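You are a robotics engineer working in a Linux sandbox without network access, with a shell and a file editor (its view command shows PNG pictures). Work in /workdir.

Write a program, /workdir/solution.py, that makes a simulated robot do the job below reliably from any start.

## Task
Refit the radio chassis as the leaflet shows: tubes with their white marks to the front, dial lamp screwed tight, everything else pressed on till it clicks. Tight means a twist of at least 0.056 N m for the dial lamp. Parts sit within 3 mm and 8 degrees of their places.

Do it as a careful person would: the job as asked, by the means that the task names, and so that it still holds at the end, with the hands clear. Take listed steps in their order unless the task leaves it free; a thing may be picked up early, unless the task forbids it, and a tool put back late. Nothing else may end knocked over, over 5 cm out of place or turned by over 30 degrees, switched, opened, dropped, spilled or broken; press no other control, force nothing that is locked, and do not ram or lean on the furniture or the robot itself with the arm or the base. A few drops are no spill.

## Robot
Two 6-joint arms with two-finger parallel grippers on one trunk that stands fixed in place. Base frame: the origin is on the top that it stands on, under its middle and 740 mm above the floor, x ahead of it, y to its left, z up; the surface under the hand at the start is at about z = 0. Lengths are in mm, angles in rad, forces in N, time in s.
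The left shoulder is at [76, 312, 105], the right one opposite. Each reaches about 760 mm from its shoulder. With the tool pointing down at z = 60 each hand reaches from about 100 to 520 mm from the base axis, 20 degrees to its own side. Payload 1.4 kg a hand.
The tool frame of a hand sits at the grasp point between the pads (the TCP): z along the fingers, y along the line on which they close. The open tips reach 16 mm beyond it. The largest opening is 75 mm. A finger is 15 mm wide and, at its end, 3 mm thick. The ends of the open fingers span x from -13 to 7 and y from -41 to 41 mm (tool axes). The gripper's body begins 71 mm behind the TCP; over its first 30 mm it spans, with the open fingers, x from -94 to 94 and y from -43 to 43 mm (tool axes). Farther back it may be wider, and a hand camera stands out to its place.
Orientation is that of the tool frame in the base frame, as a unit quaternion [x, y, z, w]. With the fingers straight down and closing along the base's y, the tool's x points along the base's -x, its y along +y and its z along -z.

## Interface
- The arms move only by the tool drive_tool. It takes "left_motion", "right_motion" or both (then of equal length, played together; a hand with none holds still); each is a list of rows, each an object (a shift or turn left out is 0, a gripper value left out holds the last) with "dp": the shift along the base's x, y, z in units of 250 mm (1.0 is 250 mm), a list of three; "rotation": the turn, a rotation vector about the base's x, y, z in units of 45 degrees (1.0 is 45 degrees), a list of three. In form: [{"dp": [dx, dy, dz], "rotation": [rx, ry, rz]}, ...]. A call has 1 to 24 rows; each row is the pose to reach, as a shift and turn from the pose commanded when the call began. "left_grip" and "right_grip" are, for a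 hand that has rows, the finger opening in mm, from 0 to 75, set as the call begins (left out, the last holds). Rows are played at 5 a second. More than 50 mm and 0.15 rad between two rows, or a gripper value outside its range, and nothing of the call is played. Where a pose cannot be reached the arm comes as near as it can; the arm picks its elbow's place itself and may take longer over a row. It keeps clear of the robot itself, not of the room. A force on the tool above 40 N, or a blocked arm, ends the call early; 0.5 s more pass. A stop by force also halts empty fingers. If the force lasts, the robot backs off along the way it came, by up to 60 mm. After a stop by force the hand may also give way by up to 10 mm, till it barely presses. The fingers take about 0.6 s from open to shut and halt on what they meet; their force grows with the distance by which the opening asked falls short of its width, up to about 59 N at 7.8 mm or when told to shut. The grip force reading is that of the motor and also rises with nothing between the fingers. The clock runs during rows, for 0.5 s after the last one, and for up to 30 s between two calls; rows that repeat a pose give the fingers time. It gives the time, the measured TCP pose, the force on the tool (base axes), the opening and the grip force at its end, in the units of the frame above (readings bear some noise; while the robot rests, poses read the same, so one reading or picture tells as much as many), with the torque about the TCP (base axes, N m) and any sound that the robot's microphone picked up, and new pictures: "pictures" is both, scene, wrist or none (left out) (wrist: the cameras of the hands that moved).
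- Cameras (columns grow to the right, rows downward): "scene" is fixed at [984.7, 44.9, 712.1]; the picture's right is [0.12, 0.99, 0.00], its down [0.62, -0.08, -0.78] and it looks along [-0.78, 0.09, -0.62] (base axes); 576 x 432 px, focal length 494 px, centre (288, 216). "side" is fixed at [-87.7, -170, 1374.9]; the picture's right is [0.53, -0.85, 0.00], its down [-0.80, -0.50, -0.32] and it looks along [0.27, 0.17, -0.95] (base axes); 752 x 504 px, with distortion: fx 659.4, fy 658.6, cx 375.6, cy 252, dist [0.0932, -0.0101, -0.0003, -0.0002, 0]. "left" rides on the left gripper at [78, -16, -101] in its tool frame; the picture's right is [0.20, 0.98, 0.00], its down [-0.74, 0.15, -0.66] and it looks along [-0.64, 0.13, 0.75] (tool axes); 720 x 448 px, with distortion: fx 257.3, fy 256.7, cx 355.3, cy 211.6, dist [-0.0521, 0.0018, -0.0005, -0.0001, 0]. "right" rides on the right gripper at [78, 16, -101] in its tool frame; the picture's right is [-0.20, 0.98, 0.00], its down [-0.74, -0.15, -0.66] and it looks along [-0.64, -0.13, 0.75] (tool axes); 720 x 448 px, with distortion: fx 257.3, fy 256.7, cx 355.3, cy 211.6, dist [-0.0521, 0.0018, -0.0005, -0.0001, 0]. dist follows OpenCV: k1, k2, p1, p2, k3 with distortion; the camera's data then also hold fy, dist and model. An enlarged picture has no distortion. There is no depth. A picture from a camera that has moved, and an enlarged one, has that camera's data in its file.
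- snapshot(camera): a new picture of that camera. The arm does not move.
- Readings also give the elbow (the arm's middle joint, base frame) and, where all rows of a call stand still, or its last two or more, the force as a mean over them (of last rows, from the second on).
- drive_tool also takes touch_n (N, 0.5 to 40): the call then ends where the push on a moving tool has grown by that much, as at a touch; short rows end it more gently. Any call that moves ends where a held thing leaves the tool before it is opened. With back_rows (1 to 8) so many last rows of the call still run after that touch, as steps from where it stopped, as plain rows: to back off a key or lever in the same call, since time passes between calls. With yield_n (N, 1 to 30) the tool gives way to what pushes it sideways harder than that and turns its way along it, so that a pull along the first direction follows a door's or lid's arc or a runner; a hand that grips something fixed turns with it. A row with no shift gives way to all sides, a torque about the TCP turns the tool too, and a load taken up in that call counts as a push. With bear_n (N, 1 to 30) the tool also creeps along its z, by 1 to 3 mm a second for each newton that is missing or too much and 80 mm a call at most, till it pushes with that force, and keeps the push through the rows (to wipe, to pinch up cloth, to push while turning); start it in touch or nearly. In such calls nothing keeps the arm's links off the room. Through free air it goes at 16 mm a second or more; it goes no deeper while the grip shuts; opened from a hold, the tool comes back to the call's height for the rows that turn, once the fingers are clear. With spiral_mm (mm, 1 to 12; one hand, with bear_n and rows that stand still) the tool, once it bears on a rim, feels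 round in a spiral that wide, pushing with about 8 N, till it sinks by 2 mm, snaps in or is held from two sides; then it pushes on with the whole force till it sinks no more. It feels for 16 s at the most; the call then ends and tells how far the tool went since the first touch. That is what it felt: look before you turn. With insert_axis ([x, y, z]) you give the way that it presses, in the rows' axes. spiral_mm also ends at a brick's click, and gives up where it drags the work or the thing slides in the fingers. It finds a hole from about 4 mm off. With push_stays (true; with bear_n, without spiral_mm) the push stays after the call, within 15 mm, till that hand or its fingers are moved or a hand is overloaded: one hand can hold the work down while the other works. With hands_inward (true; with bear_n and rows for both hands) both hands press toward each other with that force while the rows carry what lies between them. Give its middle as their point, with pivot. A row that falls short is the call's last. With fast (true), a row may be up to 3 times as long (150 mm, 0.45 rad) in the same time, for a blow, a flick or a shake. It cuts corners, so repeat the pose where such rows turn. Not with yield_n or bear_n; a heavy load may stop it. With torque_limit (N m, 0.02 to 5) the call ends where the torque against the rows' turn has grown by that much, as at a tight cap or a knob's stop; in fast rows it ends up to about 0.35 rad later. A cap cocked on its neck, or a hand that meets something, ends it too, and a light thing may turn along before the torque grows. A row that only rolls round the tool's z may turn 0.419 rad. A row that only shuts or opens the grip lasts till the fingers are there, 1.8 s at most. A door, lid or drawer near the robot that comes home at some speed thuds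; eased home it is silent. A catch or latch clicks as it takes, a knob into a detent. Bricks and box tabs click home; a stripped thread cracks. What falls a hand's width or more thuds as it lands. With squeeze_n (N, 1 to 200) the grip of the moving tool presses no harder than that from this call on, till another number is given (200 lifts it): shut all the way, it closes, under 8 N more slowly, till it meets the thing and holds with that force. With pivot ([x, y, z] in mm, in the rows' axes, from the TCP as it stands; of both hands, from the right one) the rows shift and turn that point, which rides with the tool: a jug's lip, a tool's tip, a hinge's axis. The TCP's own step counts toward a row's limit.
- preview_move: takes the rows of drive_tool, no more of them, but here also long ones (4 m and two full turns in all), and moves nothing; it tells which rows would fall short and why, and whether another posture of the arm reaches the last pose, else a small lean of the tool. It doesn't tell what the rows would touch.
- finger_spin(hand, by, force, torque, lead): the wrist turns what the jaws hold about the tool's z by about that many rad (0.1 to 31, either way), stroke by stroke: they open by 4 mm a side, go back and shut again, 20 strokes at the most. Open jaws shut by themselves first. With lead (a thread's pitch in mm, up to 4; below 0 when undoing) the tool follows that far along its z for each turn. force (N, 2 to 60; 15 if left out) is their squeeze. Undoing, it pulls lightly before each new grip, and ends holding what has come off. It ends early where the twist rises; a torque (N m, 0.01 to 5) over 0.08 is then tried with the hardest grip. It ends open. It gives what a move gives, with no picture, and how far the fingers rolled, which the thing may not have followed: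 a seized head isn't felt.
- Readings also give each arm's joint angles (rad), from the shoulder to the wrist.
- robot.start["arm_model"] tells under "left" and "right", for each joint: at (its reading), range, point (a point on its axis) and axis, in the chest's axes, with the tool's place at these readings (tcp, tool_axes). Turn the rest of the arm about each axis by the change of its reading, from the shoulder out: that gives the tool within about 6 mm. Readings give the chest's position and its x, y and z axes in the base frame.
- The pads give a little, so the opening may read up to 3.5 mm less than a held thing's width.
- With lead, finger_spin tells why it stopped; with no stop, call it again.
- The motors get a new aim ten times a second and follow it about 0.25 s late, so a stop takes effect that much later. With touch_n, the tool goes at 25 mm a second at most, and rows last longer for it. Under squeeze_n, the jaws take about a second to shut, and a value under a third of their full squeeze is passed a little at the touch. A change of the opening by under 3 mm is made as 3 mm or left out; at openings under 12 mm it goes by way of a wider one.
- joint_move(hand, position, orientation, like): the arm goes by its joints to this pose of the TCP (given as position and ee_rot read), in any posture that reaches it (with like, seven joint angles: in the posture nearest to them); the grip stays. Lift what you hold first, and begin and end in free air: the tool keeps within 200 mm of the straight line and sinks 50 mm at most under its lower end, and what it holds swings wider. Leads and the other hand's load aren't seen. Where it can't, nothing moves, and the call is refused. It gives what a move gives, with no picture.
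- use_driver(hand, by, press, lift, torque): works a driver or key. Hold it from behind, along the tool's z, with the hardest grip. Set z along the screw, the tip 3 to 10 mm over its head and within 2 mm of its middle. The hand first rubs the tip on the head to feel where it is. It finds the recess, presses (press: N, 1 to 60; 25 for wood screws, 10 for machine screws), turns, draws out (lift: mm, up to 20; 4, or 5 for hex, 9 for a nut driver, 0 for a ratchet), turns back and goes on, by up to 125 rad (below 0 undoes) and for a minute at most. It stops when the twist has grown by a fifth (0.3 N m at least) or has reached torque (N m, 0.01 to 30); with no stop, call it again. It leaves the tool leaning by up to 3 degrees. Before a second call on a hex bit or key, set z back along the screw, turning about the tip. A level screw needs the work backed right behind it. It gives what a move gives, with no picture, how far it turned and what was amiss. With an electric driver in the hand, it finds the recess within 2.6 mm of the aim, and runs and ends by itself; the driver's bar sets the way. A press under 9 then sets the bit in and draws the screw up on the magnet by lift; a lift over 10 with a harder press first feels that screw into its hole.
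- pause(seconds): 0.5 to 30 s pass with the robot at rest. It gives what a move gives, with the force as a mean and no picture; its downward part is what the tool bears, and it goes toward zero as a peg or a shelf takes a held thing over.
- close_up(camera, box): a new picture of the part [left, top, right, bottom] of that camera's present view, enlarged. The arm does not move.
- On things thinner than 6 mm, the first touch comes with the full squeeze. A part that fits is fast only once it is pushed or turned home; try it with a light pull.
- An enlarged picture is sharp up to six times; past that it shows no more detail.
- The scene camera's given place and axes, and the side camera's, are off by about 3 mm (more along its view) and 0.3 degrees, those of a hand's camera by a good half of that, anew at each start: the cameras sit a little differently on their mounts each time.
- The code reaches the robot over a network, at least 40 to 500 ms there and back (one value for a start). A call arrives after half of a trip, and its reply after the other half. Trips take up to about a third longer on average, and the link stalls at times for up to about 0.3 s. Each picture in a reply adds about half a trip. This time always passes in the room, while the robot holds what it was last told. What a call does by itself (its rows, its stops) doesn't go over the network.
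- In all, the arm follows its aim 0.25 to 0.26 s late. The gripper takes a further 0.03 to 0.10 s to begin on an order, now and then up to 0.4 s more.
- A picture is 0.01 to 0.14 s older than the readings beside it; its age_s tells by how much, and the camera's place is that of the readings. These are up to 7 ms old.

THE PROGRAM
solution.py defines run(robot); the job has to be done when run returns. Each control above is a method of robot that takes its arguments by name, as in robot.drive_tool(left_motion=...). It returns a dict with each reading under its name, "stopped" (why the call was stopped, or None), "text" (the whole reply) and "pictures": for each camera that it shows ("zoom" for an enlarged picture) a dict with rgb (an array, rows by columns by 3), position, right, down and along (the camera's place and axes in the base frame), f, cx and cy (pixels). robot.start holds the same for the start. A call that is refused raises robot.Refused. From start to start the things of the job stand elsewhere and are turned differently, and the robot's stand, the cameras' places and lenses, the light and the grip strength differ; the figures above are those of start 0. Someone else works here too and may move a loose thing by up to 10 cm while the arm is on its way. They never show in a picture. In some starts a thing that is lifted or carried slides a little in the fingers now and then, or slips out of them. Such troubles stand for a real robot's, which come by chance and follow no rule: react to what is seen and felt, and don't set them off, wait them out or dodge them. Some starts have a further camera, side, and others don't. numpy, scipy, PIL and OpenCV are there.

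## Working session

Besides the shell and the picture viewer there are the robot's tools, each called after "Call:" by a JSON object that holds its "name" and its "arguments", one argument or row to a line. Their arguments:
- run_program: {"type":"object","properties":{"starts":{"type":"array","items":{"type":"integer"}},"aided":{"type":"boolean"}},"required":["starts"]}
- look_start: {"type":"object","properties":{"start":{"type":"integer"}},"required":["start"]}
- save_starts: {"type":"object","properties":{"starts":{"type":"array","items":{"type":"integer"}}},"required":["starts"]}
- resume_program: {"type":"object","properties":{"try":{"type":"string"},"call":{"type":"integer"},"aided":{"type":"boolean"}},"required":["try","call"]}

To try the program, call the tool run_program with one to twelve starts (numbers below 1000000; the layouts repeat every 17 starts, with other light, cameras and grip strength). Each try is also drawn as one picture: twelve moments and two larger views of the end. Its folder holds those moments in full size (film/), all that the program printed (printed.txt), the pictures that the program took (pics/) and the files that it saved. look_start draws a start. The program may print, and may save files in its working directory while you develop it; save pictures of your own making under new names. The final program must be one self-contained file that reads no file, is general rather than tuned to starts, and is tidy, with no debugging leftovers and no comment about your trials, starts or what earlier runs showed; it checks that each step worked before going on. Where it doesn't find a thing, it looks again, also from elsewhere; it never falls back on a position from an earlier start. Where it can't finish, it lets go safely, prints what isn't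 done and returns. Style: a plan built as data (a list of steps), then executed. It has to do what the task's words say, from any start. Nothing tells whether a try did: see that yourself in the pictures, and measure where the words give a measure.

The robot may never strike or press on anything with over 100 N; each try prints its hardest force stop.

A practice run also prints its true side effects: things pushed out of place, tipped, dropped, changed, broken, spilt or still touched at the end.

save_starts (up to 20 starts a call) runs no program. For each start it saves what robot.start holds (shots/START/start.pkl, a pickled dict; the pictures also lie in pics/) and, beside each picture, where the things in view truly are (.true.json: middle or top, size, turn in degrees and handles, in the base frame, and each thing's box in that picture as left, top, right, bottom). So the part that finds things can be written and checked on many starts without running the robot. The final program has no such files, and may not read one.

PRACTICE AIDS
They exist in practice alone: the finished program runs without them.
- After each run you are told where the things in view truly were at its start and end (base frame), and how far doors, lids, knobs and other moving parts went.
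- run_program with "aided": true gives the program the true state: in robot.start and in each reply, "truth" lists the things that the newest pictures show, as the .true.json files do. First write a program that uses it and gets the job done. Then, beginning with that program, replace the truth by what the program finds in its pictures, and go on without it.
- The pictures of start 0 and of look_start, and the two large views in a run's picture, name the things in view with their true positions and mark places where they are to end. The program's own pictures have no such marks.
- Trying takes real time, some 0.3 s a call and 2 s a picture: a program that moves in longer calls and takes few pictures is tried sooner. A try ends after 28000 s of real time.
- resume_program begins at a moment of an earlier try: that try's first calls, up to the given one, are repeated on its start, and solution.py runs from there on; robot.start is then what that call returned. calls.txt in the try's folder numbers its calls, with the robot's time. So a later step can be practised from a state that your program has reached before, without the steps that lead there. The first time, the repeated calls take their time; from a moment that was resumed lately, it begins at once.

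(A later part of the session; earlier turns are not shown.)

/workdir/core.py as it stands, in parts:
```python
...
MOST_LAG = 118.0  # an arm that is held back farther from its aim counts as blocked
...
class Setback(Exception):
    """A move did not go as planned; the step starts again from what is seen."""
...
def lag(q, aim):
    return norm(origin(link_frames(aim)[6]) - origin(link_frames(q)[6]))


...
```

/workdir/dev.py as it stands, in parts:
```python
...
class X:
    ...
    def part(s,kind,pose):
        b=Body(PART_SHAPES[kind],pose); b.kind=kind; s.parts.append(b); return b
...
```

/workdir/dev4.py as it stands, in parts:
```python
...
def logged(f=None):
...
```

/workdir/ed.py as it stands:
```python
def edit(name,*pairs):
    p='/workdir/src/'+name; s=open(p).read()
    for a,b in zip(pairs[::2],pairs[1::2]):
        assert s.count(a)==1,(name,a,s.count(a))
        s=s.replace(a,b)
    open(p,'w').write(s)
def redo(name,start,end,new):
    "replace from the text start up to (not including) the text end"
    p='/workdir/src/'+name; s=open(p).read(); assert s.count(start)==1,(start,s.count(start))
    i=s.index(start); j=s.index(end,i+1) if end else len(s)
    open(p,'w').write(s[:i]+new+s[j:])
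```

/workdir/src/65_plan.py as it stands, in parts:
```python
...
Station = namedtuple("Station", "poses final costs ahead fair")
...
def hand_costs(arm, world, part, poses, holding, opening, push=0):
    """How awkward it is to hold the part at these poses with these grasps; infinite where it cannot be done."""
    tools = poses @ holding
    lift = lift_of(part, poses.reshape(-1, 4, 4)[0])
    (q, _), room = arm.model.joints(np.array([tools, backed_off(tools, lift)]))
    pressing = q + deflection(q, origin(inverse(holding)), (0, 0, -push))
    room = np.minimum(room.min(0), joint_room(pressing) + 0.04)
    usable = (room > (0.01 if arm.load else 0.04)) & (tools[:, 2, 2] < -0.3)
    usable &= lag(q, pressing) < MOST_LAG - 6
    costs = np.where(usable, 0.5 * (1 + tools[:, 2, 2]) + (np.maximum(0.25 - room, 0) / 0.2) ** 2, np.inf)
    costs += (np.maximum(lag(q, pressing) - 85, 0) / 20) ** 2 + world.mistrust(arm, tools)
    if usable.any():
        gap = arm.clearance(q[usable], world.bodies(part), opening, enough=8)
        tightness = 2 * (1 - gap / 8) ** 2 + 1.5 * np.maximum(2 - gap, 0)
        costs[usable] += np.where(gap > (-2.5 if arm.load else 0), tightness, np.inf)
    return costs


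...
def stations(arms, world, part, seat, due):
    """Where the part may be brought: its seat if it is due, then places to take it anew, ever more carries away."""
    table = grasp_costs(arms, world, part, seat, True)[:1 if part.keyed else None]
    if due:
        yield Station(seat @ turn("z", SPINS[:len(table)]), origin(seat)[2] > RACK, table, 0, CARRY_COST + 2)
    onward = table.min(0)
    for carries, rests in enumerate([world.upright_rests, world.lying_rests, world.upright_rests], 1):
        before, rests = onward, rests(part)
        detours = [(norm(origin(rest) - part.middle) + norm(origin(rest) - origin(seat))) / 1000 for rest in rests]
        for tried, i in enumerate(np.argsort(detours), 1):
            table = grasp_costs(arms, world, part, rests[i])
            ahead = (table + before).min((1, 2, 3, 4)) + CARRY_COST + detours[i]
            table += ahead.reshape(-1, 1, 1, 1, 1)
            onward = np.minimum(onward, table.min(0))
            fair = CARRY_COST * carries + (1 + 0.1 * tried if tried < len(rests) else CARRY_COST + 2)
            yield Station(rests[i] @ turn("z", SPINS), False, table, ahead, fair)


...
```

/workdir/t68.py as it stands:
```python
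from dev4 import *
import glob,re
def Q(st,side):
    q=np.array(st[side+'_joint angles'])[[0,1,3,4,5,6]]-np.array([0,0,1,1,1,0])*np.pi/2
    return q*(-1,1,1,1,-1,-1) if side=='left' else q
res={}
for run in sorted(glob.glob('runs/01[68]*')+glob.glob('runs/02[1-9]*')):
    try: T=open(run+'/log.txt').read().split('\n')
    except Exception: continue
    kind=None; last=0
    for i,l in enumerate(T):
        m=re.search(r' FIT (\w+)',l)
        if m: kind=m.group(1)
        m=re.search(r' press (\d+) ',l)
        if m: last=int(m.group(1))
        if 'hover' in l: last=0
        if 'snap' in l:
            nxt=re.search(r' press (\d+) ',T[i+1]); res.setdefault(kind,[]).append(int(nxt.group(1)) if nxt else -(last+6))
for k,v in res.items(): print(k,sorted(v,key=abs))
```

```bash
cd /workdir && grep -E "FIT|TAKE|DELIVER" runs/018_start33/log.txt | head -5; sed -i "s/m=re.search(r' FIT (\\\\w+)',l)/m=re.search(r' plan (\\\\w+)@',l)/" t68.py && python3 t68.py;  sed -n '314,420p' runs/018_start33/log.txt | grep -E "plan|press|hover|snap" | cut -c1-200 | head -32
```

```text
  34  107 TAKE real 193 cpu 31
  42  120 DELIVER real 214 cpu 32
 127  502 TAKE real 796 cpu 37
 135  517 DELIVER real 817 cpu 37
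 158  553 TAKE real 886 cpu 39
black [-6, -6, -6, -6, -6, -6, 18, 18, 18, 18, 18, 18, 18, 18, 18, 18, 18, 18, 18, 18, 18, 18, 18, 24]
small [-6, -6, -6, -6, -6, -6, -6, 18, 18, 18, 18, 18, 18, 18, 18, 18, 18, 18, 18, 18, 18, -18, 18, 18, 18]
large [-6, -6, 18, 18, 18, 18, 18, 18, 18, -18, -18]
cover [-6, -6, -6, 18, 18, 18, 18, 18, 18, 18, 18, 18, 18, 18, 24, 24, 24]
shield [-6, -6, 18, 18, 18, 18, 18, 24, 24, 24, 24, 24, 24, 24]
knob [-6, 12, 12, 12, 12, 12, 12, 12, 12, 12, 12, 12, 12, 12, 12, 12, 12, 18]
 341  898   plan cover@[ 287. -177.   40.] lean 0 insp left  h42 pitch   30 -> SEAT [428.  -4.  49.] lean 0 cost 2.8  q [-64.  40. -23. -48.  -0.  -4.] | [-43.  32. -19. -36. -19. -39.] 0.1s
 358  935     hover 99 [-1.2 -0.1 50.5] [ 0.2  0.8 -0.1] miss 1.2 T[-0.  0. -0.] z130 tilt 1 yaw -81.0
 366  946     hover 56 [ 0.  -0.1 10.1] [0.  0.2 0.1] miss 0.2 T[-0.  0. -0.] z90 tilt 0 yaw -81.0
 368  950     press 6 [ 0.6 -0.8  2. ] [0.1 0.3 0.1] F [ 1.8 -3.   8.8] w 34.5 T[-1.  1. -1.] z81 tilt 0 yaw -81.0
 369  952     press 12 [ 1.3 -1.7  1.9] [-0.2 -0.1 -0.1] F [ 0.3 -1.  12.4] w 34.5 T[-1.  2. -1.] z81 tilt 0 yaw -81.0
 370  954    [drive_tool] heard: snap
 370  954     press 18 [ 1.  -1.4  1.3] [-0.2 -0.1 -0.2] F [-0.3 -0.7 16.5] w 34.5 T[-1.  1. -1.] z80 tilt 0 yaw -81.0
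 375  960   plan cover@[ 344. -211.   27.] lean 90  right h42 pitch  100 -> rest [ 302. -239.   27.] lean 90 cost 9.7  q [ 20.  11.  24. -42.  -9. -41.] | [ 26.  -2.  37. -36. -12. -85.] 2.4s
 382  987   plan cover@[ 344. -211.   26.] lean 90 insp right h50 pitch  110 -> rest [ 278. -181.   27.] lean 90 cost 9.2  q [ 17.   6.  30. -50. -16. -44.] | [ 20.  -2.  36. -35.  18.  88.] 2.5s
 397 1025     hover 30.299999999999997 [ 0.3 -0.8  9.1] [-0.   0.4  0. ] miss 2.0 T[ 0.  0. -0.] z36 tilt 90 yaw -66.0
 399 1030     press 2 [-2.7 -2.4 -0.7] [-0.5  1.6 -0.1] F [3.1 0.3 2.5] w 34.2 T[0. 1. 0.] z27 tilt 90 yaw -66.0
 403 1036   plan cover@[ 287. -212.   27.] lean 90  right h42 pitch   50 -> SEAT [ 427. -112.   49.] lean 0 cost 3.9  q [-11.  23.  28. -26. -34.  49.] | [ 13.  20.   5. -40. -50. -70.] 0.1s
 407 1043   plan cover@[ 287. -211.   26.] lean 90 insp right h50 pitch   50 -> SEAT [ 427. -112.   49.] lean 0 cost 4.1  q [-13.  23.  27. -25. -33.  49.] | [ 13.  20.   3. -37. -50. -70.] 0.1s
 426 1076     hover 99 [-1.   0.  51.7] [-0.9  0.2  0.1] miss 1.0 T[ 1.  1. -1.] z131 tilt 1 yaw 14.0
 434 1086     hover 56 [-0.7  0.3 13.1] [-0.4 -0.3  0.4] miss 1.3 T[ 1. -0. -1.] z92 tilt 1 yaw 14.0
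 436 1090     press 6 [0.2 0.6 1.9] [-0.5  0.3  0.3] F [ 1.8 -1.   6.9] w 34.2 T[ 1. -1. -1.] z81 tilt 1 yaw 14.0
 437 1092     press 12 [ 0.6 -0.5  1.1] [-0.5 -0.1  0.2] F [ 1.5  0.8 13.1] w 34.2 T[ 1.  0. -0.] z81 tilt 1 yaw 14.0
 438 1094    [drive_tool] heard: snap
 438 1094     press 18 [ 1.4 -0.2  0.6] [-0.4 -0.2  0.2] F [ 0.6  1.7 17.2] w 34.2 T[ 0.  0. -1.] z80 tilt 0 yaw 14.0
 443 1100   plan shield@[ 422. -212.   29.] lean 90  right h72 pitch  -70 -> rest [ 290. -180.    9.] lean 0 cost 6.2  q [   7.   31.   -4.  -18.  -21. -115.] | [  69.   -5.   70.  -81.   67. -106.] 0
 443 1100   plan shield@[ 451. -350.   29.] lean 91  right h72 pitch   70 -> rest [ 410. -300.    9.] lean 0 cost 5.7  q [-25.  44. -16. -23. -28.  43.] | [-25.  10.  30. -54. -71. -75.] 0.3s
 447 1114   plan shield@[ 422. -212.   29.] lean 90  right h72 pitch  -70 -> rest [ 290. -180.    9.] lean 0 cost 6.2  q [   7.   30.   -4.  -18.  -21. -114.] | [  70.   -4.   69.  -77.   67. -103.] 0
 447 1114   plan shield@[ 451. -350.   29.] lean 91 insp right h72 pitch   70 -> rest [ 410. -300.    9.] lean 0 cost 5.9  q [-26.  43. -15. -23. -27.  43.] | [-25.  10.  31. -54. -71. -75.] 0.4s
 462 1141     hover 12.0 [-1.  -0.3  7.4] [-0.2  0.5 -0.1] miss 2.2 T[2. 0. 0.] z61 tilt 1 yaw -60.0
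 464 1146     press 2 [-1.9  1.7  1.2] [ 0.3  1.3 -0. ] F [ 0.  -3.9  5. ] w 38.9 T[ 2. -0. -1.] z54 tilt 2 yaw -60.0
```

```bash
cd /workdir && python3 - <<'E'
from ed import *
edit('65_plan.py',"    usable &= lag(q, pressing) < MOST_LAG - 6\n","    usable &= lag(q, pressing) < 1.15 * MOST_LAG\n",
"    if due:\n        yield Station(seat","    if np.isinf(table).all():\n        raise Setback(f\"no hand has room at the place of the {part.spec.name}\")\n    if due:\n        yield Station(seat")
E
python3 build.py; timeout 500 python3 t20.py 16 5; cat > solution.py <<'E'
import sys,os; os.environ['OMP_NUM_THREADS']=os.environ['OPENBLAS_NUM_THREADS']='1'; sys.path.insert(0,'/workdir')
from dev4 import *
run=logged()
E
cp solution.py devsol.py
```

```text
L16 la 0.6l tw 2.3l180 bl 0.1l bl 2.7l sm 1.6l sm 0.3l la 0.1l co 7.9rr co 9.8Rlr sh 6.2rr sh 11.1rl kn 1.3r kn 1.0r kn 6.4r t16
L5  la 0.6l tw 2.2l180 bl 0.1l bl 2.0l sm 1.1l sm 0.1l la 0.1l co 6.1rr co 3.3r sh 5.6rr sh 7.5rl kn 0.6r kn 0.9r kn 0.9r t5
```

Call:
{"name": "run_program", "arguments": {
  "starts": [35,36,39,40,43,48,50,117,47,44,45,42],
  "aided": true
}}

```text
start 35: the program ran to its end; ended at 1340 s after 703 calls; force stops 0; side effects: none; picture: runs/021_start35/film.png
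truly, at the start (base frame, mm): radio chassis middle [359.0, 127.0, 57.0], turned -89.0 degrees; large glass tube middle [418.0, 498.0, 67.0], turned -89.0 degrees; small glass tube middle [419.0, 433.0, 53.0], turned -69.0 degrees; small glass tube middle [420.0, 368.0, 53.0], turned -104.0 degrees; black metal tube middle [343.0, 497.0, 44.0], turned -114.0 degrees; black metal tube middle [344.0, 432.0, 44.0], turned -79.0 degrees; silver tube shield middle [474.0, -249.0, 28.0], turned 48.0 degrees; silver tube shield middle [352.0, -276.0, 29.0], turned 53.0 degrees; copper coil cover middle [229.0, 16.0, 27.0], turned -76.0 degrees; copper coil cover middle [339.0, -117.0, 27.0], turned 103.0 degrees; cream knob middle [432.0, -181.0, 19.0], turned 109.0 degrees; cream knob middle [263.0, -214.0, 19.0], turned 42.0 degrees; cream knob middle [122.0, -188.0, 10.0], turned 159.0 degrees; dial lamp middle [269.0, 406.0, 33.0], turned -89.0 degrees; brown felt board middle [347.0, 127.0, 13.0], turned -89.0 degrees; radio leaflet middle [608.0, 92.0, 133.0], turned -88.0 degrees
truly, at the end (base frame, mm): radio chassis middle [359.0, 128.0, 57.0], turned -89.0 degrees; large glass tube middle [416.0, 200.0, 105.0], turned -89.0 degrees; small glass tube middle [416.0, 140.0, 91.0], turned -89.0 degrees; small glass tube middle [351.0, 2.0, 91.0], turned -90.0 degrees; black metal tube middle [417.0, 30.0, 82.0], turned -89.0 degrees; black metal tube middle [333.0, 267.0, 82.0], turned -89.0 degrees; silver tube shield middle [417.0, 140.0, 94.0], turned -179.0 degrees; silver tube shield middle [352.0, 3.0, 94.0], turned -179.0 degrees; copper coil cover middle [417.0, 84.0, 80.0], turned -2.0 degrees; copper coil cover middle [419.0, -24.0, 80.0], turned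 -88.0 degrees; cream knob middle [289.0, 122.0, 75.0], turned -132.0 degrees; cream knob middle [288.0, 192.0, 75.0], turned 28.0 degrees; cream knob middle [290.0, 52.0, 75.0], turned -155.0 degrees; dial lamp middle [346.0, 213.0, 75.0], turned 28.0 degrees; brown felt board middle [347.0, 127.0, 13.0], turned -89.0 degrees
0 setbacks | The radio is refitted. | real 2548 cpu 118

start 36: the program ran to its end; ended at 1214 s after 705 calls; force stops 0; side effects: none; picture: runs/021_start36/film.png
truly, at the start (base frame, mm): radio chassis middle [367.0, 138.0, 57.0], turned -91.0 degrees; large glass tube middle [439.0, 506.0, 67.0], turned -91.0 degrees; small glass tube middle [437.0, 441.0, 53.0], turned -71.0 degrees; small glass tube middle [436.0, 376.0, 53.0], turned -106.0 degrees; black metal tube middle [364.0, 508.0, 44.0], turned -116.0 degrees; black metal tube middle [362.0, 443.0, 44.0], turned -81.0 degrees; silver tube shield middle [375.0, -220.0, 29.0], turned 108.0 degrees; silver tube shield middle [450.0, -273.0, 28.0], turned 150.0 degrees; copper coil cover middle [425.0, -94.0, 27.0], turned 126.0 degrees; copper coil cover middle [225.0, -81.0, 27.0], turned 69.0 degrees; cream knob middle [273.0, -274.0, 19.0], turned 101.0 degrees; cream knob middle [170.0, -181.0, 10.0], turned 56.0 degrees; cream knob middle [237.0, -208.0, 19.0], turned 177.0 degrees; dial lamp middle [287.0, 420.0, 33.0], turned -91.0 degrees; brown felt board middle [355.0, 138.0, 13.0], turned -91.0 degrees; radio leaflet middle [618.0, 159.0, 133.0], turned -93.0 degrees
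truly, at the end (base frame, mm): radio chassis middle [367.0, 138.0, 57.0], turned -92.0 degrees; large glass tube middle [426.0, 209.0, 105.0], turned -92.0 degrees; small glass tube middle [424.0, 149.0, 91.0], turned -91.0 degrees; small glass tube middle [355.0, 13.0, 92.0], turned -92.0 degrees; black metal tube middle [421.0, 39.0, 82.0], turned -92.0 degrees; black metal tube middle [345.0, 279.0, 82.0], turned -92.0 degrees; silver tube shield middle [355.0, 14.0, 94.0], turned 68.0 degrees; silver tube shield middle [425.0, 149.0, 94.0], turned 121.0 degrees; copper coil cover middle [420.0, -15.0, 80.0], turned 77.0 degrees; copper coil cover middle [423.0, 93.0, 80.0], turned 150.0 degrees; cream knob middle [296.0, 135.0, 75.0], turned 177.0 degrees; cream knob middle [298.0, 205.0, 75.0], turned 84.0 degrees; cream knob middle [295.0, 65.0, 75.0], turned -170.0 degrees; dial lamp middle [357.0, 224.0, 75.0], turned -92.0 degrees; brown felt board middle [355.0, 138.0, 13.0], turned -91.0 degrees
0 setbacks | The radio is refitted. | real 2439 cpu 119

start 39: the program ran to its end; ended at 1039 s after 630 calls; force stops 0; side effects: none; picture: runs/021_start39/film.png
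truly, at the start (base frame, mm): radio chassis middle [354.0, 40.0, 57.0], turned -93.0 degrees; large glass tube middle [436.0, 407.0, 67.0], turned -93.0 degrees; small glass tube middle [433.0, 342.0, 53.0], turned -73.0 degrees; small glass tube middle [429.0, 277.0, 53.0], turned -108.0 degrees; black metal tube middle [361.0, 410.0, 44.0], turned -118.0 degrees; black metal tube middle [358.0, 346.0, 44.0], turned -83.0 degrees; silver tube shield middle [443.0, -264.0, 29.0], turned -167.0 degrees; silver tube shield middle [438.0, -348.0, 28.0], turned -115.0 degrees; copper coil cover middle [331.0, -340.0, 27.0], turned -164.0 degrees; copper coil cover middle [336.0, -208.0, 27.0], turned 143.0 degrees; cream knob middle [231.0, -178.0, 19.0], turned -126.0 degrees; cream knob middle [217.0, -257.0, 19.0], turned -159.0 degrees; cream knob middle [205.0, -380.0, 17.0], turned 153.0 degrees; dial lamp middle [282.0, 324.0, 33.0], turned -93.0 degrees; brown felt board middle [342.0, 41.0, 13.0], turned -93.0 degrees; radio leaflet middle [621.0, 7.0, 133.0], turned -92.0 degrees
truly, at the end (base frame, mm): radio chassis middle [354.0, 40.0, 57.0], turned -93.0 degrees; large glass tube middle [416.0, 109.0, 105.0], turned -93.0 degrees; small glass tube middle [339.0, -84.0, 91.0], turned -93.0 degrees; small glass tube middle [413.0, 49.0, 91.0], turned -93.0 degrees; black metal tube middle [337.0, 181.0, 82.0], turned -93.0 degrees; black metal tube middle [406.0, -60.0, 82.0], turned -93.0 degrees; silver tube shield middle [413.0, 49.0, 94.0], turned -95.0 degrees; silver tube shield middle [340.0, -84.0, 94.0], turned -78.0 degrees; copper coil cover middle [404.0, -114.0, 80.0], turned -93.0 degrees; copper coil cover middle [410.0, -7.0, 80.0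], turned -18.0 degrees; cream knob middle [280.0, -31.0, 75.0], turned -115.0 degrees; cream knob middle [284.0, 39.0, 75.0], turned -162.0 degrees; cream knob middle [288.0, 109.0, 75.0], turned -74.0 degrees; dial lamp middle [347.0, 126.0, 75.0], turned 101.0 degrees
0 setbacks | The radio is refitted. | real 2216 cpu 87

start 40: the program ran to its end; ended at 1134 s after 672 calls; force stops 1, the hardest at 40 N; side effects: none; picture: runs/021_start40/film.png
truly, at the start (base frame, mm): radio chassis middle [364.0, 84.0, 57.0], turned -89.0 degrees; large glass tube middle [421.0, 455.0, 67.0], turned -89.0 degrees; small glass tube middle [422.0, 390.0, 53.0], turned -69.0 degrees; small glass tube middle [423.0, 325.0, 53.0], turned -104.0 degrees; black metal tube middle [346.0, 453.0, 44.0], turned -114.0 degrees; black metal tube middle [347.0, 388.0, 44.0], turned -79.0 degrees; silver tube shield middle [239.0, -43.0, 28.0], turned 18.0 degrees; silver tube shield middle [354.0, -245.0, 29.0], turned -126.0 degrees; copper coil cover middle [500.0, -207.0, 24.0], turned 54.0 degrees; copper coil cover middle [285.0, -186.0, 27.0], turned -151.0 degrees; cream knob middle [403.0, -292.0, 19.0], turned 131.0 degrees; cream knob middle [234.0, -291.0, 19.0], turned -146.0 degrees; cream knob middle [239.0, -197.0, 19.0], turned 105.0 degrees; dial lamp middle [272.0, 362.0, 33.0], turned -89.0 degrees; brown felt board middle [352.0, 84.0, 13.0], turned -89.0 degrees; radio leaflet middle [615.0, 103.0, 133.0], turned -91.0 degrees
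truly, at the end (base frame, mm): radio chassis middle [364.0, 84.0, 57.0], turned -89.0 degrees; large glass tube middle [420.0, 157.0, 105.0], turned -89.0 degrees; small glass tube middle [422.0, 97.0, 91.0], turned -89.0 degrees; small glass tube middle [359.0, -41.0, 91.0], turned -89.0 degrees; black metal tube middle [424.0, -13.0, 82.0], turned -89.0 degrees; black metal tube middle [337.0, 224.0, 82.0], turned -89.0 degrees; silver tube shield middle [358.0, -41.0, 94.0], turned -44.0 degrees; silver tube shield middle [422.0, 97.0, 94.0], turned -119.0 degrees; copper coil cover middle [423.0, 41.0, 80.0], turned 160.0 degrees; copper coil cover middle [425.0, -67.0, 80.0], turned -19.0 degrees; cream knob middle [296.0, 8.0, 75.0], turned -154.0 degrees; cream knob middle [293.0, 148.0, 75.0], turned -24.0 degrees; cream knob middle [294.0, 78.0, 75.0], turned 168.0 degrees; dial lamp middle [351.0, 169.0, 75.0], turned -89.0 degrees
0 setbacks | The radio is refitted. | real 2257 cpu 102

start 43: the program ran to its end; ended at 1326 s after 695 calls; force stops 0; side effects: none; picture: runs/021_start43/film.png
truly, at the start (base frame, mm): radio chassis middle [350.0, 102.0, 57.0], turned -90.0 degrees; large glass tube middle [411.0, 473.0, 67.0], turned -90.0 degrees; small glass tube middle [411.0, 408.0, 53.0], turned -70.0 degrees; small glass tube middle [412.0, 343.0, 53.0], turned -105.0 degrees; black metal tube middle [336.0, 472.0, 44.0], turned -115.0 degrees; black metal tube middle [336.0, 407.0, 44.0], turned -80.0 degrees; silver tube shield middle [211.0, 64.0, 29.0], turned -96.0 degrees; silver tube shield middle [457.0, -126.0, 29.0], turned 175.0 degrees; copper coil cover middle [403.0, -150.0, 27.0], turned 3.0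 degrees; copper coil cover middle [418.0, -297.0, 27.0], turned 25.0 degrees; cream knob middle [286.0, -213.0, 19.0], turned 30.0 degrees; cream knob middle [254.0, -313.0, 19.0], turned 77.0 degrees; cream knob middle [202.0, -229.0, 17.0], turned 39.0 degrees; dial lamp middle [262.0, 382.0, 33.0], turned -90.0 degrees; brown felt board middle [338.0, 102.0, 13.0], turned -90.0 degrees
truly, at the end (base frame, mm): radio chassis middle [350.0, 103.0, 57.0], turned -90.0 degrees; large glass tube middle [407.0, 175.0, 105.0], turned -90.0 degrees; small glass tube middle [408.0, 115.0, 91.0], turned -90.0 degrees; small glass tube middle [342.0, -22.0, 91.0], turned -90.0 degrees; black metal tube middle [408.0, 5.0, 82.0], turned -90.0 degrees; black metal tube middle [325.0, 243.0, 82.0], turned -90.0 degrees; silver tube shield middle [408.0, 115.0, 94.0], turned 42.0 degrees; silver tube shield middle [343.0, -22.0, 94.0], turned -57.0 degrees; copper coil cover middle [409.0, -49.0, 80.0], turned -88.0 degrees; copper coil cover middle [408.0, 59.0, 80.0], turned 99.0 degrees; cream knob middle [280.0, 97.0, 75.0], turned 7.0 degrees; cream knob middle [280.0, 167.0, 75.0], turned 174.0 degrees; cream knob middle [280.0, 27.0, 75.0], turned -145.0 degrees; dial lamp middle [338.0, 188.0, 75.0], turned -129.0 degrees; brown felt board middle [338.0, 102.0, 13.0], turned -90.0 degrees
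0 setbacks | The radio is refitted. | real 2681 cpu 111

start 48: the program ran to its end; ended at 1518 s after 830 calls; force stops 0; side effects: none; picture: runs/021_start48/film.png
truly, at the start (base frame, mm): radio chassis middle [352.0, 180.0, 57.0], turned -90.0 degrees; large glass tube middle [415.0, 550.0, 67.0], turned -90.0 degrees; small glass tube middle [415.0, 485.0, 53.0], turned -70.0 degrees; small glass tube middle [415.0, 420.0, 53.0], turned -105.0 degrees; black metal tube middle [340.0, 550.0, 44.0], turned -115.0 degrees; black metal tube middle [340.0, 485.0, 44.0], turned -80.0 degrees; silver tube shield middle [375.0, -251.0, 27.0], turned -40.0 degrees; silver tube shield middle [300.0, -137.0, 29.0], turned 150.0 degrees; copper coil cover middle [398.0, -132.0, 27.0], turned 134.0 degrees; copper coil cover middle [455.0, -192.0, 27.0], turned 59.0 degrees; cream knob middle [211.0, 150.0, 19.0], turned -11.0 degrees; cream knob middle [131.0, -120.0, 10.0], turned 154.0 degrees; cream knob middle [265.0, -185.0, 19.0], turned -90.0 degrees; dial lamp middle [265.0, 460.0, 33.0], turned -90.0 degrees; brown felt board middle [340.0, 180.0, 13.0], turned -90.0 degrees; radio leaflet middle [611.0, 233.0, 133.0], turned -90.0 degrees
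truly, at the end (base frame, mm): radio chassis middle [353.0, 181.0, 57.0], turned -90.0 degrees; large glass tube middle [410.0, 253.0, 105.0], turned -90.0 degrees; small glass tube middle [410.0, 193.0, 91.0], turned -90.0 degrees; small glass tube middle [344.0, 56.0, 91.0], turned -90.0 degrees; black metal tube middle [411.0, 83.0, 82.0], turned -90.0 degrees; black metal tube middle [328.0, 321.0, 82.0], turned -90.0 degrees; silver tube shield middle [411.0, 193.0, 94.0], turned -105.0 degrees; silver tube shield middle [345.0, 56.0, 94.0], turned -154.0 degrees; copper coil cover middle [411.0, 29.0, 80.0], turned -145.0 degrees; copper coil cover middle [411.0, 137.0, 80.0], turned -150.0 degrees; cream knob middle [283.0, 246.0, 75.0], turned -144.0 degrees; cream knob middle [283.0, 176.0, 75.0], turned 63.0 degrees; cream knob middle [283.0, 106.0, 75.0], turned -90.0 degrees; dial lamp middle [341.0, 266.0, 75.0], turned -90.0 degrees; brown felt board middle [340.0, 180.0, 13.0], turned -90.0 degrees
1 setbacks | The radio is refitted. | real 3067 cpu 150

start 50: the program ran to its end; ended at 1519 s after 844 calls; force stops 0; side effects: none; picture: runs/021_start50/film.png
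truly, at the start (base frame, mm): radio chassis middle [369.0, 42.0, 57.0], turned -90.0 degrees; large glass tube middle [431.0, 412.0, 67.0], turned -90.0 degrees; small glass tube middle [431.0, 347.0, 53.0], turned -70.0 degrees; small glass tube middle [431.0, 282.0, 53.0], turned -105.0 degrees; black metal tube middle [356.0, 412.0, 44.0], turned -115.0 degrees; black metal tube middle [356.0, 347.0, 44.0], turned -80.0 degrees; silver tube shield middle [422.0, -210.0, 29.0], turned 30.0 degrees; silver tube shield middle [452.0, -348.0, 29.0], turned 16.0 degrees; copper coil cover middle [344.0, -210.0, 27.0], turned -26.0 degrees; copper coil cover middle [260.0, -199.0, 27.0], turned 84.0 degrees; cream knob middle [384.0, -357.0, 19.0], turned 69.0 degrees; cream knob middle [148.0, -280.0, 10.0], turned -6.0 degrees; cream knob middle [203.0, -373.0, 10.0], turned 32.0 degrees; dial lamp middle [281.0, 322.0, 33.0], turned -90.0 degrees; brown felt board middle [357.0, 42.0, 13.0], turned -90.0 degrees; radio leaflet middle [612.0, -31.0, 133.0], turned -88.0 degrees
truly, at the end (base frame, mm): radio chassis middle [369.0, 42.0, 57.0], turned -90.0 degrees; large glass tube middle [427.0, 114.0, 105.0], turned -90.0 degrees; small glass tube middle [426.0, 54.0, 91.0], turned -90.0 degrees; small glass tube middle [360.0, -83.0, 91.0], turned -90.0 degrees; black metal tube middle [427.0, -56.0, 82.0], turned -90.0 degrees; black metal tube middle [344.0, 182.0, 82.0], turned -90.0 degrees; silver tube shield middle [361.0, -83.0, 94.0], turned 148.0 degrees; silver tube shield middle [427.0, 54.0, 94.0], turned -180.0 degrees; copper coil cover middle [427.0, -110.0, 80.0], turned 169.0 degrees; copper coil cover middle [427.0, -2.0, 80.0], turned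 126.0 degrees; cream knob middle [299.0, 37.0, 75.0], turned 129.0 degrees; cream knob middle [299.0, -33.0, 75.0], turned 173.0 degrees; cream knob middle [299.0, 107.0, 75.0], turned 79.0 degrees; dial lamp middle [357.0, 127.0, 75.0], turned -165.0 degrees
6 setbacks | The radio is refitted. | real 2853 cpu 163

start 117: the program ran to its end; ended at 1455 s after 736 calls; force stops 0; side effects: none; picture: runs/021_start117/film.png
truly, at the start (base frame, mm): radio chassis middle [352.0, 230.0, 57.0], turned -90.0 degrees; large glass tube middle [415.0, 600.0, 67.0], turned -90.0 degrees; small glass tube middle [415.0, 535.0, 53.0], turned -70.0 degrees; small glass tube middle [415.0, 470.0, 53.0], turned -105.0 degrees; black metal tube middle [340.0, 600.0, 44.0], turned -115.0 degrees; black metal tube middle [340.0, 535.0, 44.0], turned -80.0 degrees; silver tube shield middle [473.0, -112.0, 28.0], turned 49.0 degrees; silver tube shield middle [433.0, -40.0, 29.0], turned -7.0 degrees; copper coil cover middle [332.0, -110.0, 27.0], turned -155.0 degrees; copper coil cover middle [440.0, -173.0, 27.0], turned 157.0 degrees; cream knob middle [269.0, -30.0, 19.0], turned 119.0 degrees; cream knob middle [110.0, -149.0, 10.0], turned -124.0 degrees; cream knob middle [232.0, -148.0, 19.0], turned -84.0 degrees; dial lamp middle [265.0, 510.0, 33.0], turned -90.0 degrees; brown felt board middle [340.0, 230.0, 13.0], turned -90.0 degrees
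truly, at the end (base frame, mm): radio chassis middle [352.0, 230.0, 57.0], turned -90.0 degrees; large glass tube middle [409.0, 302.0, 105.0], turned -90.0 degrees; small glass tube middle [409.0, 242.0, 91.0], turned -90.0 degrees; small glass tube middle [343.0, 105.0, 92.0], turned -90.0 degrees; black metal tube middle [409.0, 132.0, 82.0], turned -90.0 degrees; black metal tube middle [327.0, 370.0, 82.0], turned -90.0 degrees; silver tube shield middle [344.0, 105.0, 94.0], turned 150.0 degrees; silver tube shield middle [410.0, 242.0, 94.0], turned 153.0 degrees; copper coil cover middle [410.0, 186.0, 80.0], turned 141.0 degrees; copper coil cover middle [410.0, 78.0, 80.0], turned -104.0 degrees; cream knob middle [282.0, 295.0, 75.0], turned 103.0 degrees; cream knob middle [282.0, 155.0, 75.0], turned -125.0 degrees; cream knob middle [282.0, 225.0, 75.0], turned -101.0 degrees; dial lamp middle [340.0, 315.0, 75.0], turned -155.0 degrees; brown felt board middle [340.0, 230.0, 13.0], turned -90.0 degrees
0 setbacks | The radio is refitted. | real 2655 cpu 125

start 47: the program ran to its end; ended at 1538 s after 715 calls; force stops 0; side effects: none; picture: runs/021_start47/film.png
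truly, at the start (base frame, mm): radio chassis middle [352.0, 30.0, 57.0], turned -90.0 degrees; large glass tube middle [415.0, 400.0, 67.0], turned -90.0 degrees; small glass tube middle [415.0, 335.0, 53.0], turned -70.0 degrees; small glass tube middle [415.0, 270.0, 53.0], turned -105.0 degrees; black metal tube middle [340.0, 400.0, 44.0], turned -115.0 degrees; black metal tube middle [340.0, 335.0, 44.0], turned -80.0 degrees; silver tube shield middle [477.0, -192.0, 27.0], turned 52.0 degrees; silver tube shield middle [252.0, -400.0, 27.0], turned -139.0 degrees; copper coil cover middle [482.0, -262.0, 24.0], turned -28.0 degrees; copper coil cover middle [440.0, -367.0, 27.0], turned -2.0 degrees; cream knob middle [337.0, -213.0, 19.0], turned -174.0 degrees; cream knob middle [148.0, -248.0, 10.0], turned 149.0 degrees; cream knob middle [199.0, -336.0, 15.0], turned -128.0 degrees; dial lamp middle [265.0, 310.0, 33.0], turned -90.0 degrees; brown felt board middle [340.0, 30.0, 13.0], turned -90.0 degrees; radio leaflet middle [625.0, 20.0, 133.0], turned -89.0 degrees
truly, at the end (base frame, mm): radio chassis middle [352.0, 30.0, 57.0], turned -90.0 degrees; large glass tube middle [410.0, 102.0, 105.0], turned -90.0 degrees; small glass tube middle [410.0, 42.0, 91.0], turned -90.0 degrees; small glass tube middle [343.0, -95.0, 92.0], turned -90.0 degrees; black metal tube middle [328.0, 170.0, 82.0], turned -90.0 degrees; black metal tube middle [409.0, -68.0, 82.0], turned -90.0 degrees; silver tube shield middle [410.0, 42.0, 94.0], turned -160.0 degrees; silver tube shield middle [344.0, -95.0, 94.0], turned -134.0 degrees; copper coil cover middle [410.0, -122.0, 80.0], turned -99.0 degrees; copper coil cover middle [410.0, -14.0, 80.0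], turned -149.0 degrees; cream knob middle [282.0, 95.0, 75.0], turned 143.0 degrees; cream knob middle [282.0, 25.0, 75.0], turned 98.0 degrees; cream knob middle [282.0, -45.0, 75.0], turned 84.0 degrees; dial lamp middle [340.0, 115.0, 75.0], turned -90.0 degrees
2 setbacks | The radio is refitted. | real 2781 cpu 112

start 44: the program ran to its end; ended at 1288 s after 718 calls; force stops 0; side effects: none; picture: runs/021_start44/film.png
truly, at the start (base frame, mm): radio chassis middle [357.0, 150.0, 57.0], turned -90.0 degrees; large glass tube middle [421.0, 519.0, 67.0], turned -90.0 degrees; small glass tube middle [421.0, 454.0, 53.0], turned -70.0 degrees; small glass tube middle [421.0, 389.0, 53.0], turned -105.0 degrees; black metal tube middle [346.0, 519.0, 44.0], turned -115.0 degrees; black metal tube middle [346.0, 454.0, 44.0], turned -80.0 degrees; silver tube shield middle [473.0, -249.0, 28.0], turned -108.0 degrees; silver tube shield middle [278.0, -96.0, 29.0], turned -56.0 degrees; copper coil cover middle [214.0, -66.0, 27.0], turned -107.0 degrees; copper coil cover middle [368.0, -220.0, 27.0], turned 119.0 degrees; cream knob middle [203.0, 209.0, 15.0], turned 124.0 degrees; cream knob middle [135.0, -209.0, 10.0], turned 26.0 degrees; cream knob middle [243.0, -215.0, 19.0], turned -19.0 degrees; dial lamp middle [302.0, 436.0, 17.0], turned -158.0 degrees; brown felt board middle [345.0, 149.0, 13.0], turned -90.0 degrees; radio leaflet middle [611.0, 93.0, 133.0], turned -89.0 degrees
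truly, at the end (base frame, mm): radio chassis middle [357.0, 150.0, 57.0], turned -90.0 degrees; large glass tube middle [415.0, 222.0, 105.0], turned -90.0 degrees; small glass tube middle [415.0, 162.0, 91.0], turned -90.0 degrees; small glass tube middle [348.0, 25.0, 92.0], turned -90.0 degrees; black metal tube middle [416.0, 52.0, 82.0], turned -90.0 degrees; black metal tube middle [333.0, 290.0, 82.0], turned -90.0 degrees; silver tube shield middle [349.0, 25.0, 94.0], turned -120.0 degrees; silver tube shield middle [415.0, 162.0, 94.0], turned -61.0 degrees; copper coil cover middle [415.0, 106.0, 80.0], turned 8.0 degrees; copper coil cover middle [415.0, -2.0, 80.0], turned 11.0 degrees; cream knob middle [287.0, 215.0, 75.0], turned -57.0 degrees; cream knob middle [287.0, 75.0, 75.0], turned 28.0 degrees; cream knob middle [287.0, 145.0, 75.0], turned -64.0 degrees; dial lamp middle [345.0, 235.0, 75.0], turned -54.0 degrees; brown felt board middle [345.0, 149.0, 13.0], turned -90.0 degrees
0 setbacks | The radio is refitted. | real 2470 cpu 108

start 45: the program ran to its end; ended at 256 s after 128 calls; force stops 0; side effects: none; picture: runs/021_start45/film.png
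truly, at the start (base frame, mm): radio chassis middle [361.0, 100.0, 57.0], turned -90.0 degrees; large glass tube middle [421.0, 471.0, 67.0], turned -90.0 degrees; small glass tube middle [421.0, 406.0, 53.0], turned -70.0 degrees; small glass tube middle [422.0, 341.0, 53.0], turned -105.0 degrees; black metal tube middle [346.0, 470.0, 44.0], turned -115.0 degrees; black metal tube middle [346.0, 405.0, 44.0], turned -80.0 degrees; silver tube shield middle [475.0, -137.0, 28.0], turned 77.0 degrees; silver tube shield middle [265.0, -126.0, 29.0], turned 145.0 degrees; copper coil cover middle [428.0, -263.0, 27.0], turned 102.0 degrees; copper coil cover middle [221.0, 37.0, 27.0], turned 64.0 degrees; cream knob middle [351.0, -133.0, 19.0], turned -139.0 degrees; cream knob middle [149.0, -241.0, 10.0], turned -8.0 degrees; cream knob middle [118.0, -180.0, 10.0], turned 61.0 degrees; dial lamp middle [302.0, 360.0, 17.0], turned -142.0 degrees; brown felt board middle [349.0, 100.0, 13.0], turned -90.0 degrees; radio leaflet middle [613.0, 152.0, 133.0], turned -87.0 degrees
truly, at the end (base frame, mm): radio chassis middle [361.0, 100.0, 57.0], turned -90.0 degrees; large glass tube middle [421.0, 471.0, 67.0], turned -90.0 degrees; small glass tube middle [421.0, 406.0, 53.0], turned -70.0 degrees; small glass tube middle [422.0, 341.0, 53.0], turned -105.0 degrees; black metal tube middle [346.0, 470.0, 44.0], turned -115.0 degrees; black metal tube middle [346.0, 405.0, 44.0], turned -80.0 degrees; silver tube shield middle [295.0, -266.0, 29.0], turned -23.0 degrees; silver tube shield middle [265.0, -126.0, 29.0], turned 145.0 degrees; copper coil cover middle [428.0, -263.0, 27.0], turned 102.0 degrees; copper coil cover middle [175.0, 93.0, 18.0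], turned -115.0 degrees; cream knob middle [351.0, -133.0, 19.0], turned -139.0 degrees; cream knob middle [149.0, -241.0, 10.0], turned -8.0 degrees; cream knob middle [118.0, -180.0, 10.0], turned 61.0 degrees; dial lamp middle [302.0, 360.0, 17.0], turned -142.0 degrees
6 setbacks | Not done: press on knob 3 of 3. | real 468 cpu 54

start 42: the program ran to its end; ended at 1270 s after 786 calls; force stops 0; side effects: none; picture: runs/021_start42/film.png
truly, at the start (base frame, mm): radio chassis middle [352.0, -70.0, 57.0], turned -90.0 degrees; large glass tube middle [415.0, 300.0, 67.0], turned -90.0 degrees; small glass tube middle [415.0, 235.0, 53.0], turned -70.0 degrees; small glass tube middle [415.0, 170.0, 53.0], turned -105.0 degrees; black metal tube middle [340.0, 300.0, 44.0], turned -115.0 degrees; black metal tube middle [340.0, 235.0, 44.0], turned -80.0 degrees; silver tube shield middle [605.0, -403.0, 20.0], turned 24.0 degrees; silver tube shield middle [219.0, -242.0, 29.0], turned 27.0 degrees; copper coil cover middle [308.0, -511.0, 18.0], turned -81.0 degrees; copper coil cover middle [461.0, -322.0, 27.0], turned 23.0 degrees; cream knob middle [281.0, -290.0, 19.0], turned 38.0 degrees; cream knob middle [202.0, -389.0, 16.0], turned 110.0 degrees; cream knob middle [130.0, -437.0, 10.0], turned 0.0 degrees; dial lamp middle [265.0, 210.0, 33.0], turned -90.0 degrees; brown felt board middle [340.0, -70.0, 13.0], turned -90.0 degrees; radio leaflet middle [608.0, -23.0, 133.0], turned -88.0 degrees
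truly, at the end (base frame, mm): radio chassis middle [352.0, -70.0, 57.0], turned -90.0 degrees; large glass tube middle [410.0, 2.0, 105.0], turned -90.0 degrees; small glass tube middle [409.0, -58.0, 91.0], turned -90.0 degrees; small glass tube middle [343.0, -195.0, 91.0], turned -90.0 degrees; black metal tube middle [409.0, -168.0, 82.0], turned -90.0 degrees; black metal tube middle [327.0, 70.0, 82.0], turned -90.0 degrees; silver tube shield middle [410.0, -58.0, 94.0], turned 65.0 degrees; silver tube shield middle [344.0, -195.0, 94.0], turned 120.0 degrees; copper coil cover middle [410.0, -222.0, 80.0], turned -137.0 degrees; copper coil cover middle [410.0, -114.0, 80.0], turned -95.0 degrees; cream knob middle [282.0, -145.0, 75.0], turned 38.0 degrees; cream knob middle [282.0, -5.0, 75.0], turned -66.0 degrees; cream knob middle [282.0, -75.0, 75.0], turned 5.0 degrees; dial lamp middle [340.0, 15.0, 75.0], turned -105.0 degrees
0 setbacks | The radio is refitted. | real 2545 cpu 149
```

```bash
cd /workdir && cp -r src src_ctx8a && wc -l src/*.py && ls runs | tail -15 && for s in 45 50 47 48 40; do echo "== $s"; grep -n -i "setback" runs/021_start$s/log.txt | head -20; done
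```

```text
    15 src/00_head.py
    93 src/10_geometry.py
   142 src/20_shapes.py
   131 src/25_things.py
   180 src/30_vision.py
   193 src/40_arm.py
   211 src/50_motion.py
    95 src/60_world.py
   188 src/62_search.py
    33 src/63_locate.py
   215 src/65_plan.py
   105 src/70_sight.py
   119 src/75_scout.py
   286 src/80_job.py
    50 src/90_plan.py
  2056 total
020_start25
020_start3
020_start33
021_start117
021_start35
021_start36
021_start39
021_start40
021_start42
021_start43
021_start44
021_start45
021_start47
021_start48
021_start50
== 45
83:Setback in 'put the dial lamp into its holder': no hand can get at the dial lamp.
92:Setback in 'put the dial lamp into its holder': no hand can get at the dial lamp.
101:Setback in 'put the dial lamp into its holder': no hand can get at the dial lamp.
110:Setback in 'put the dial lamp into its holder': no hand can get at the dial lamp.
119:Setback in 'put the dial lamp into its holder': no hand can get at the dial lamp.
128:Setback in 'put the dial lamp into its holder': no hand can get at the dial lamp.
== 50
139:Setback in 'screw the dial lamp tight': the dial lamp does not get tight.
333:Setback in 'press on coil cover 1 of 2': the coil cover is not where it was.
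347:Setback in 'press on coil cover 1 of 2': a pose was out of reach.
462:Setback in 'press on coil cover 2 of 2': a pose was out of reach.
473:Setback in 'press on coil cover 2 of 2': a pose was out of reach.
496:Setback in 'press on coil cover 2 of 2': the coil cover is not where it was.
== 47
381:Setback in 'press on coil cover 1 of 2': stopped in row 22 (right hand): the held thing left the tool; the commanded pose is now the measured one.
429:Setback in 'press on coil cover 2 of 2': the coil cover is not where it was.
== 48
629:Setback in 'press on tube shield 2 of 2': the tube shield did not go home.
== 40
```

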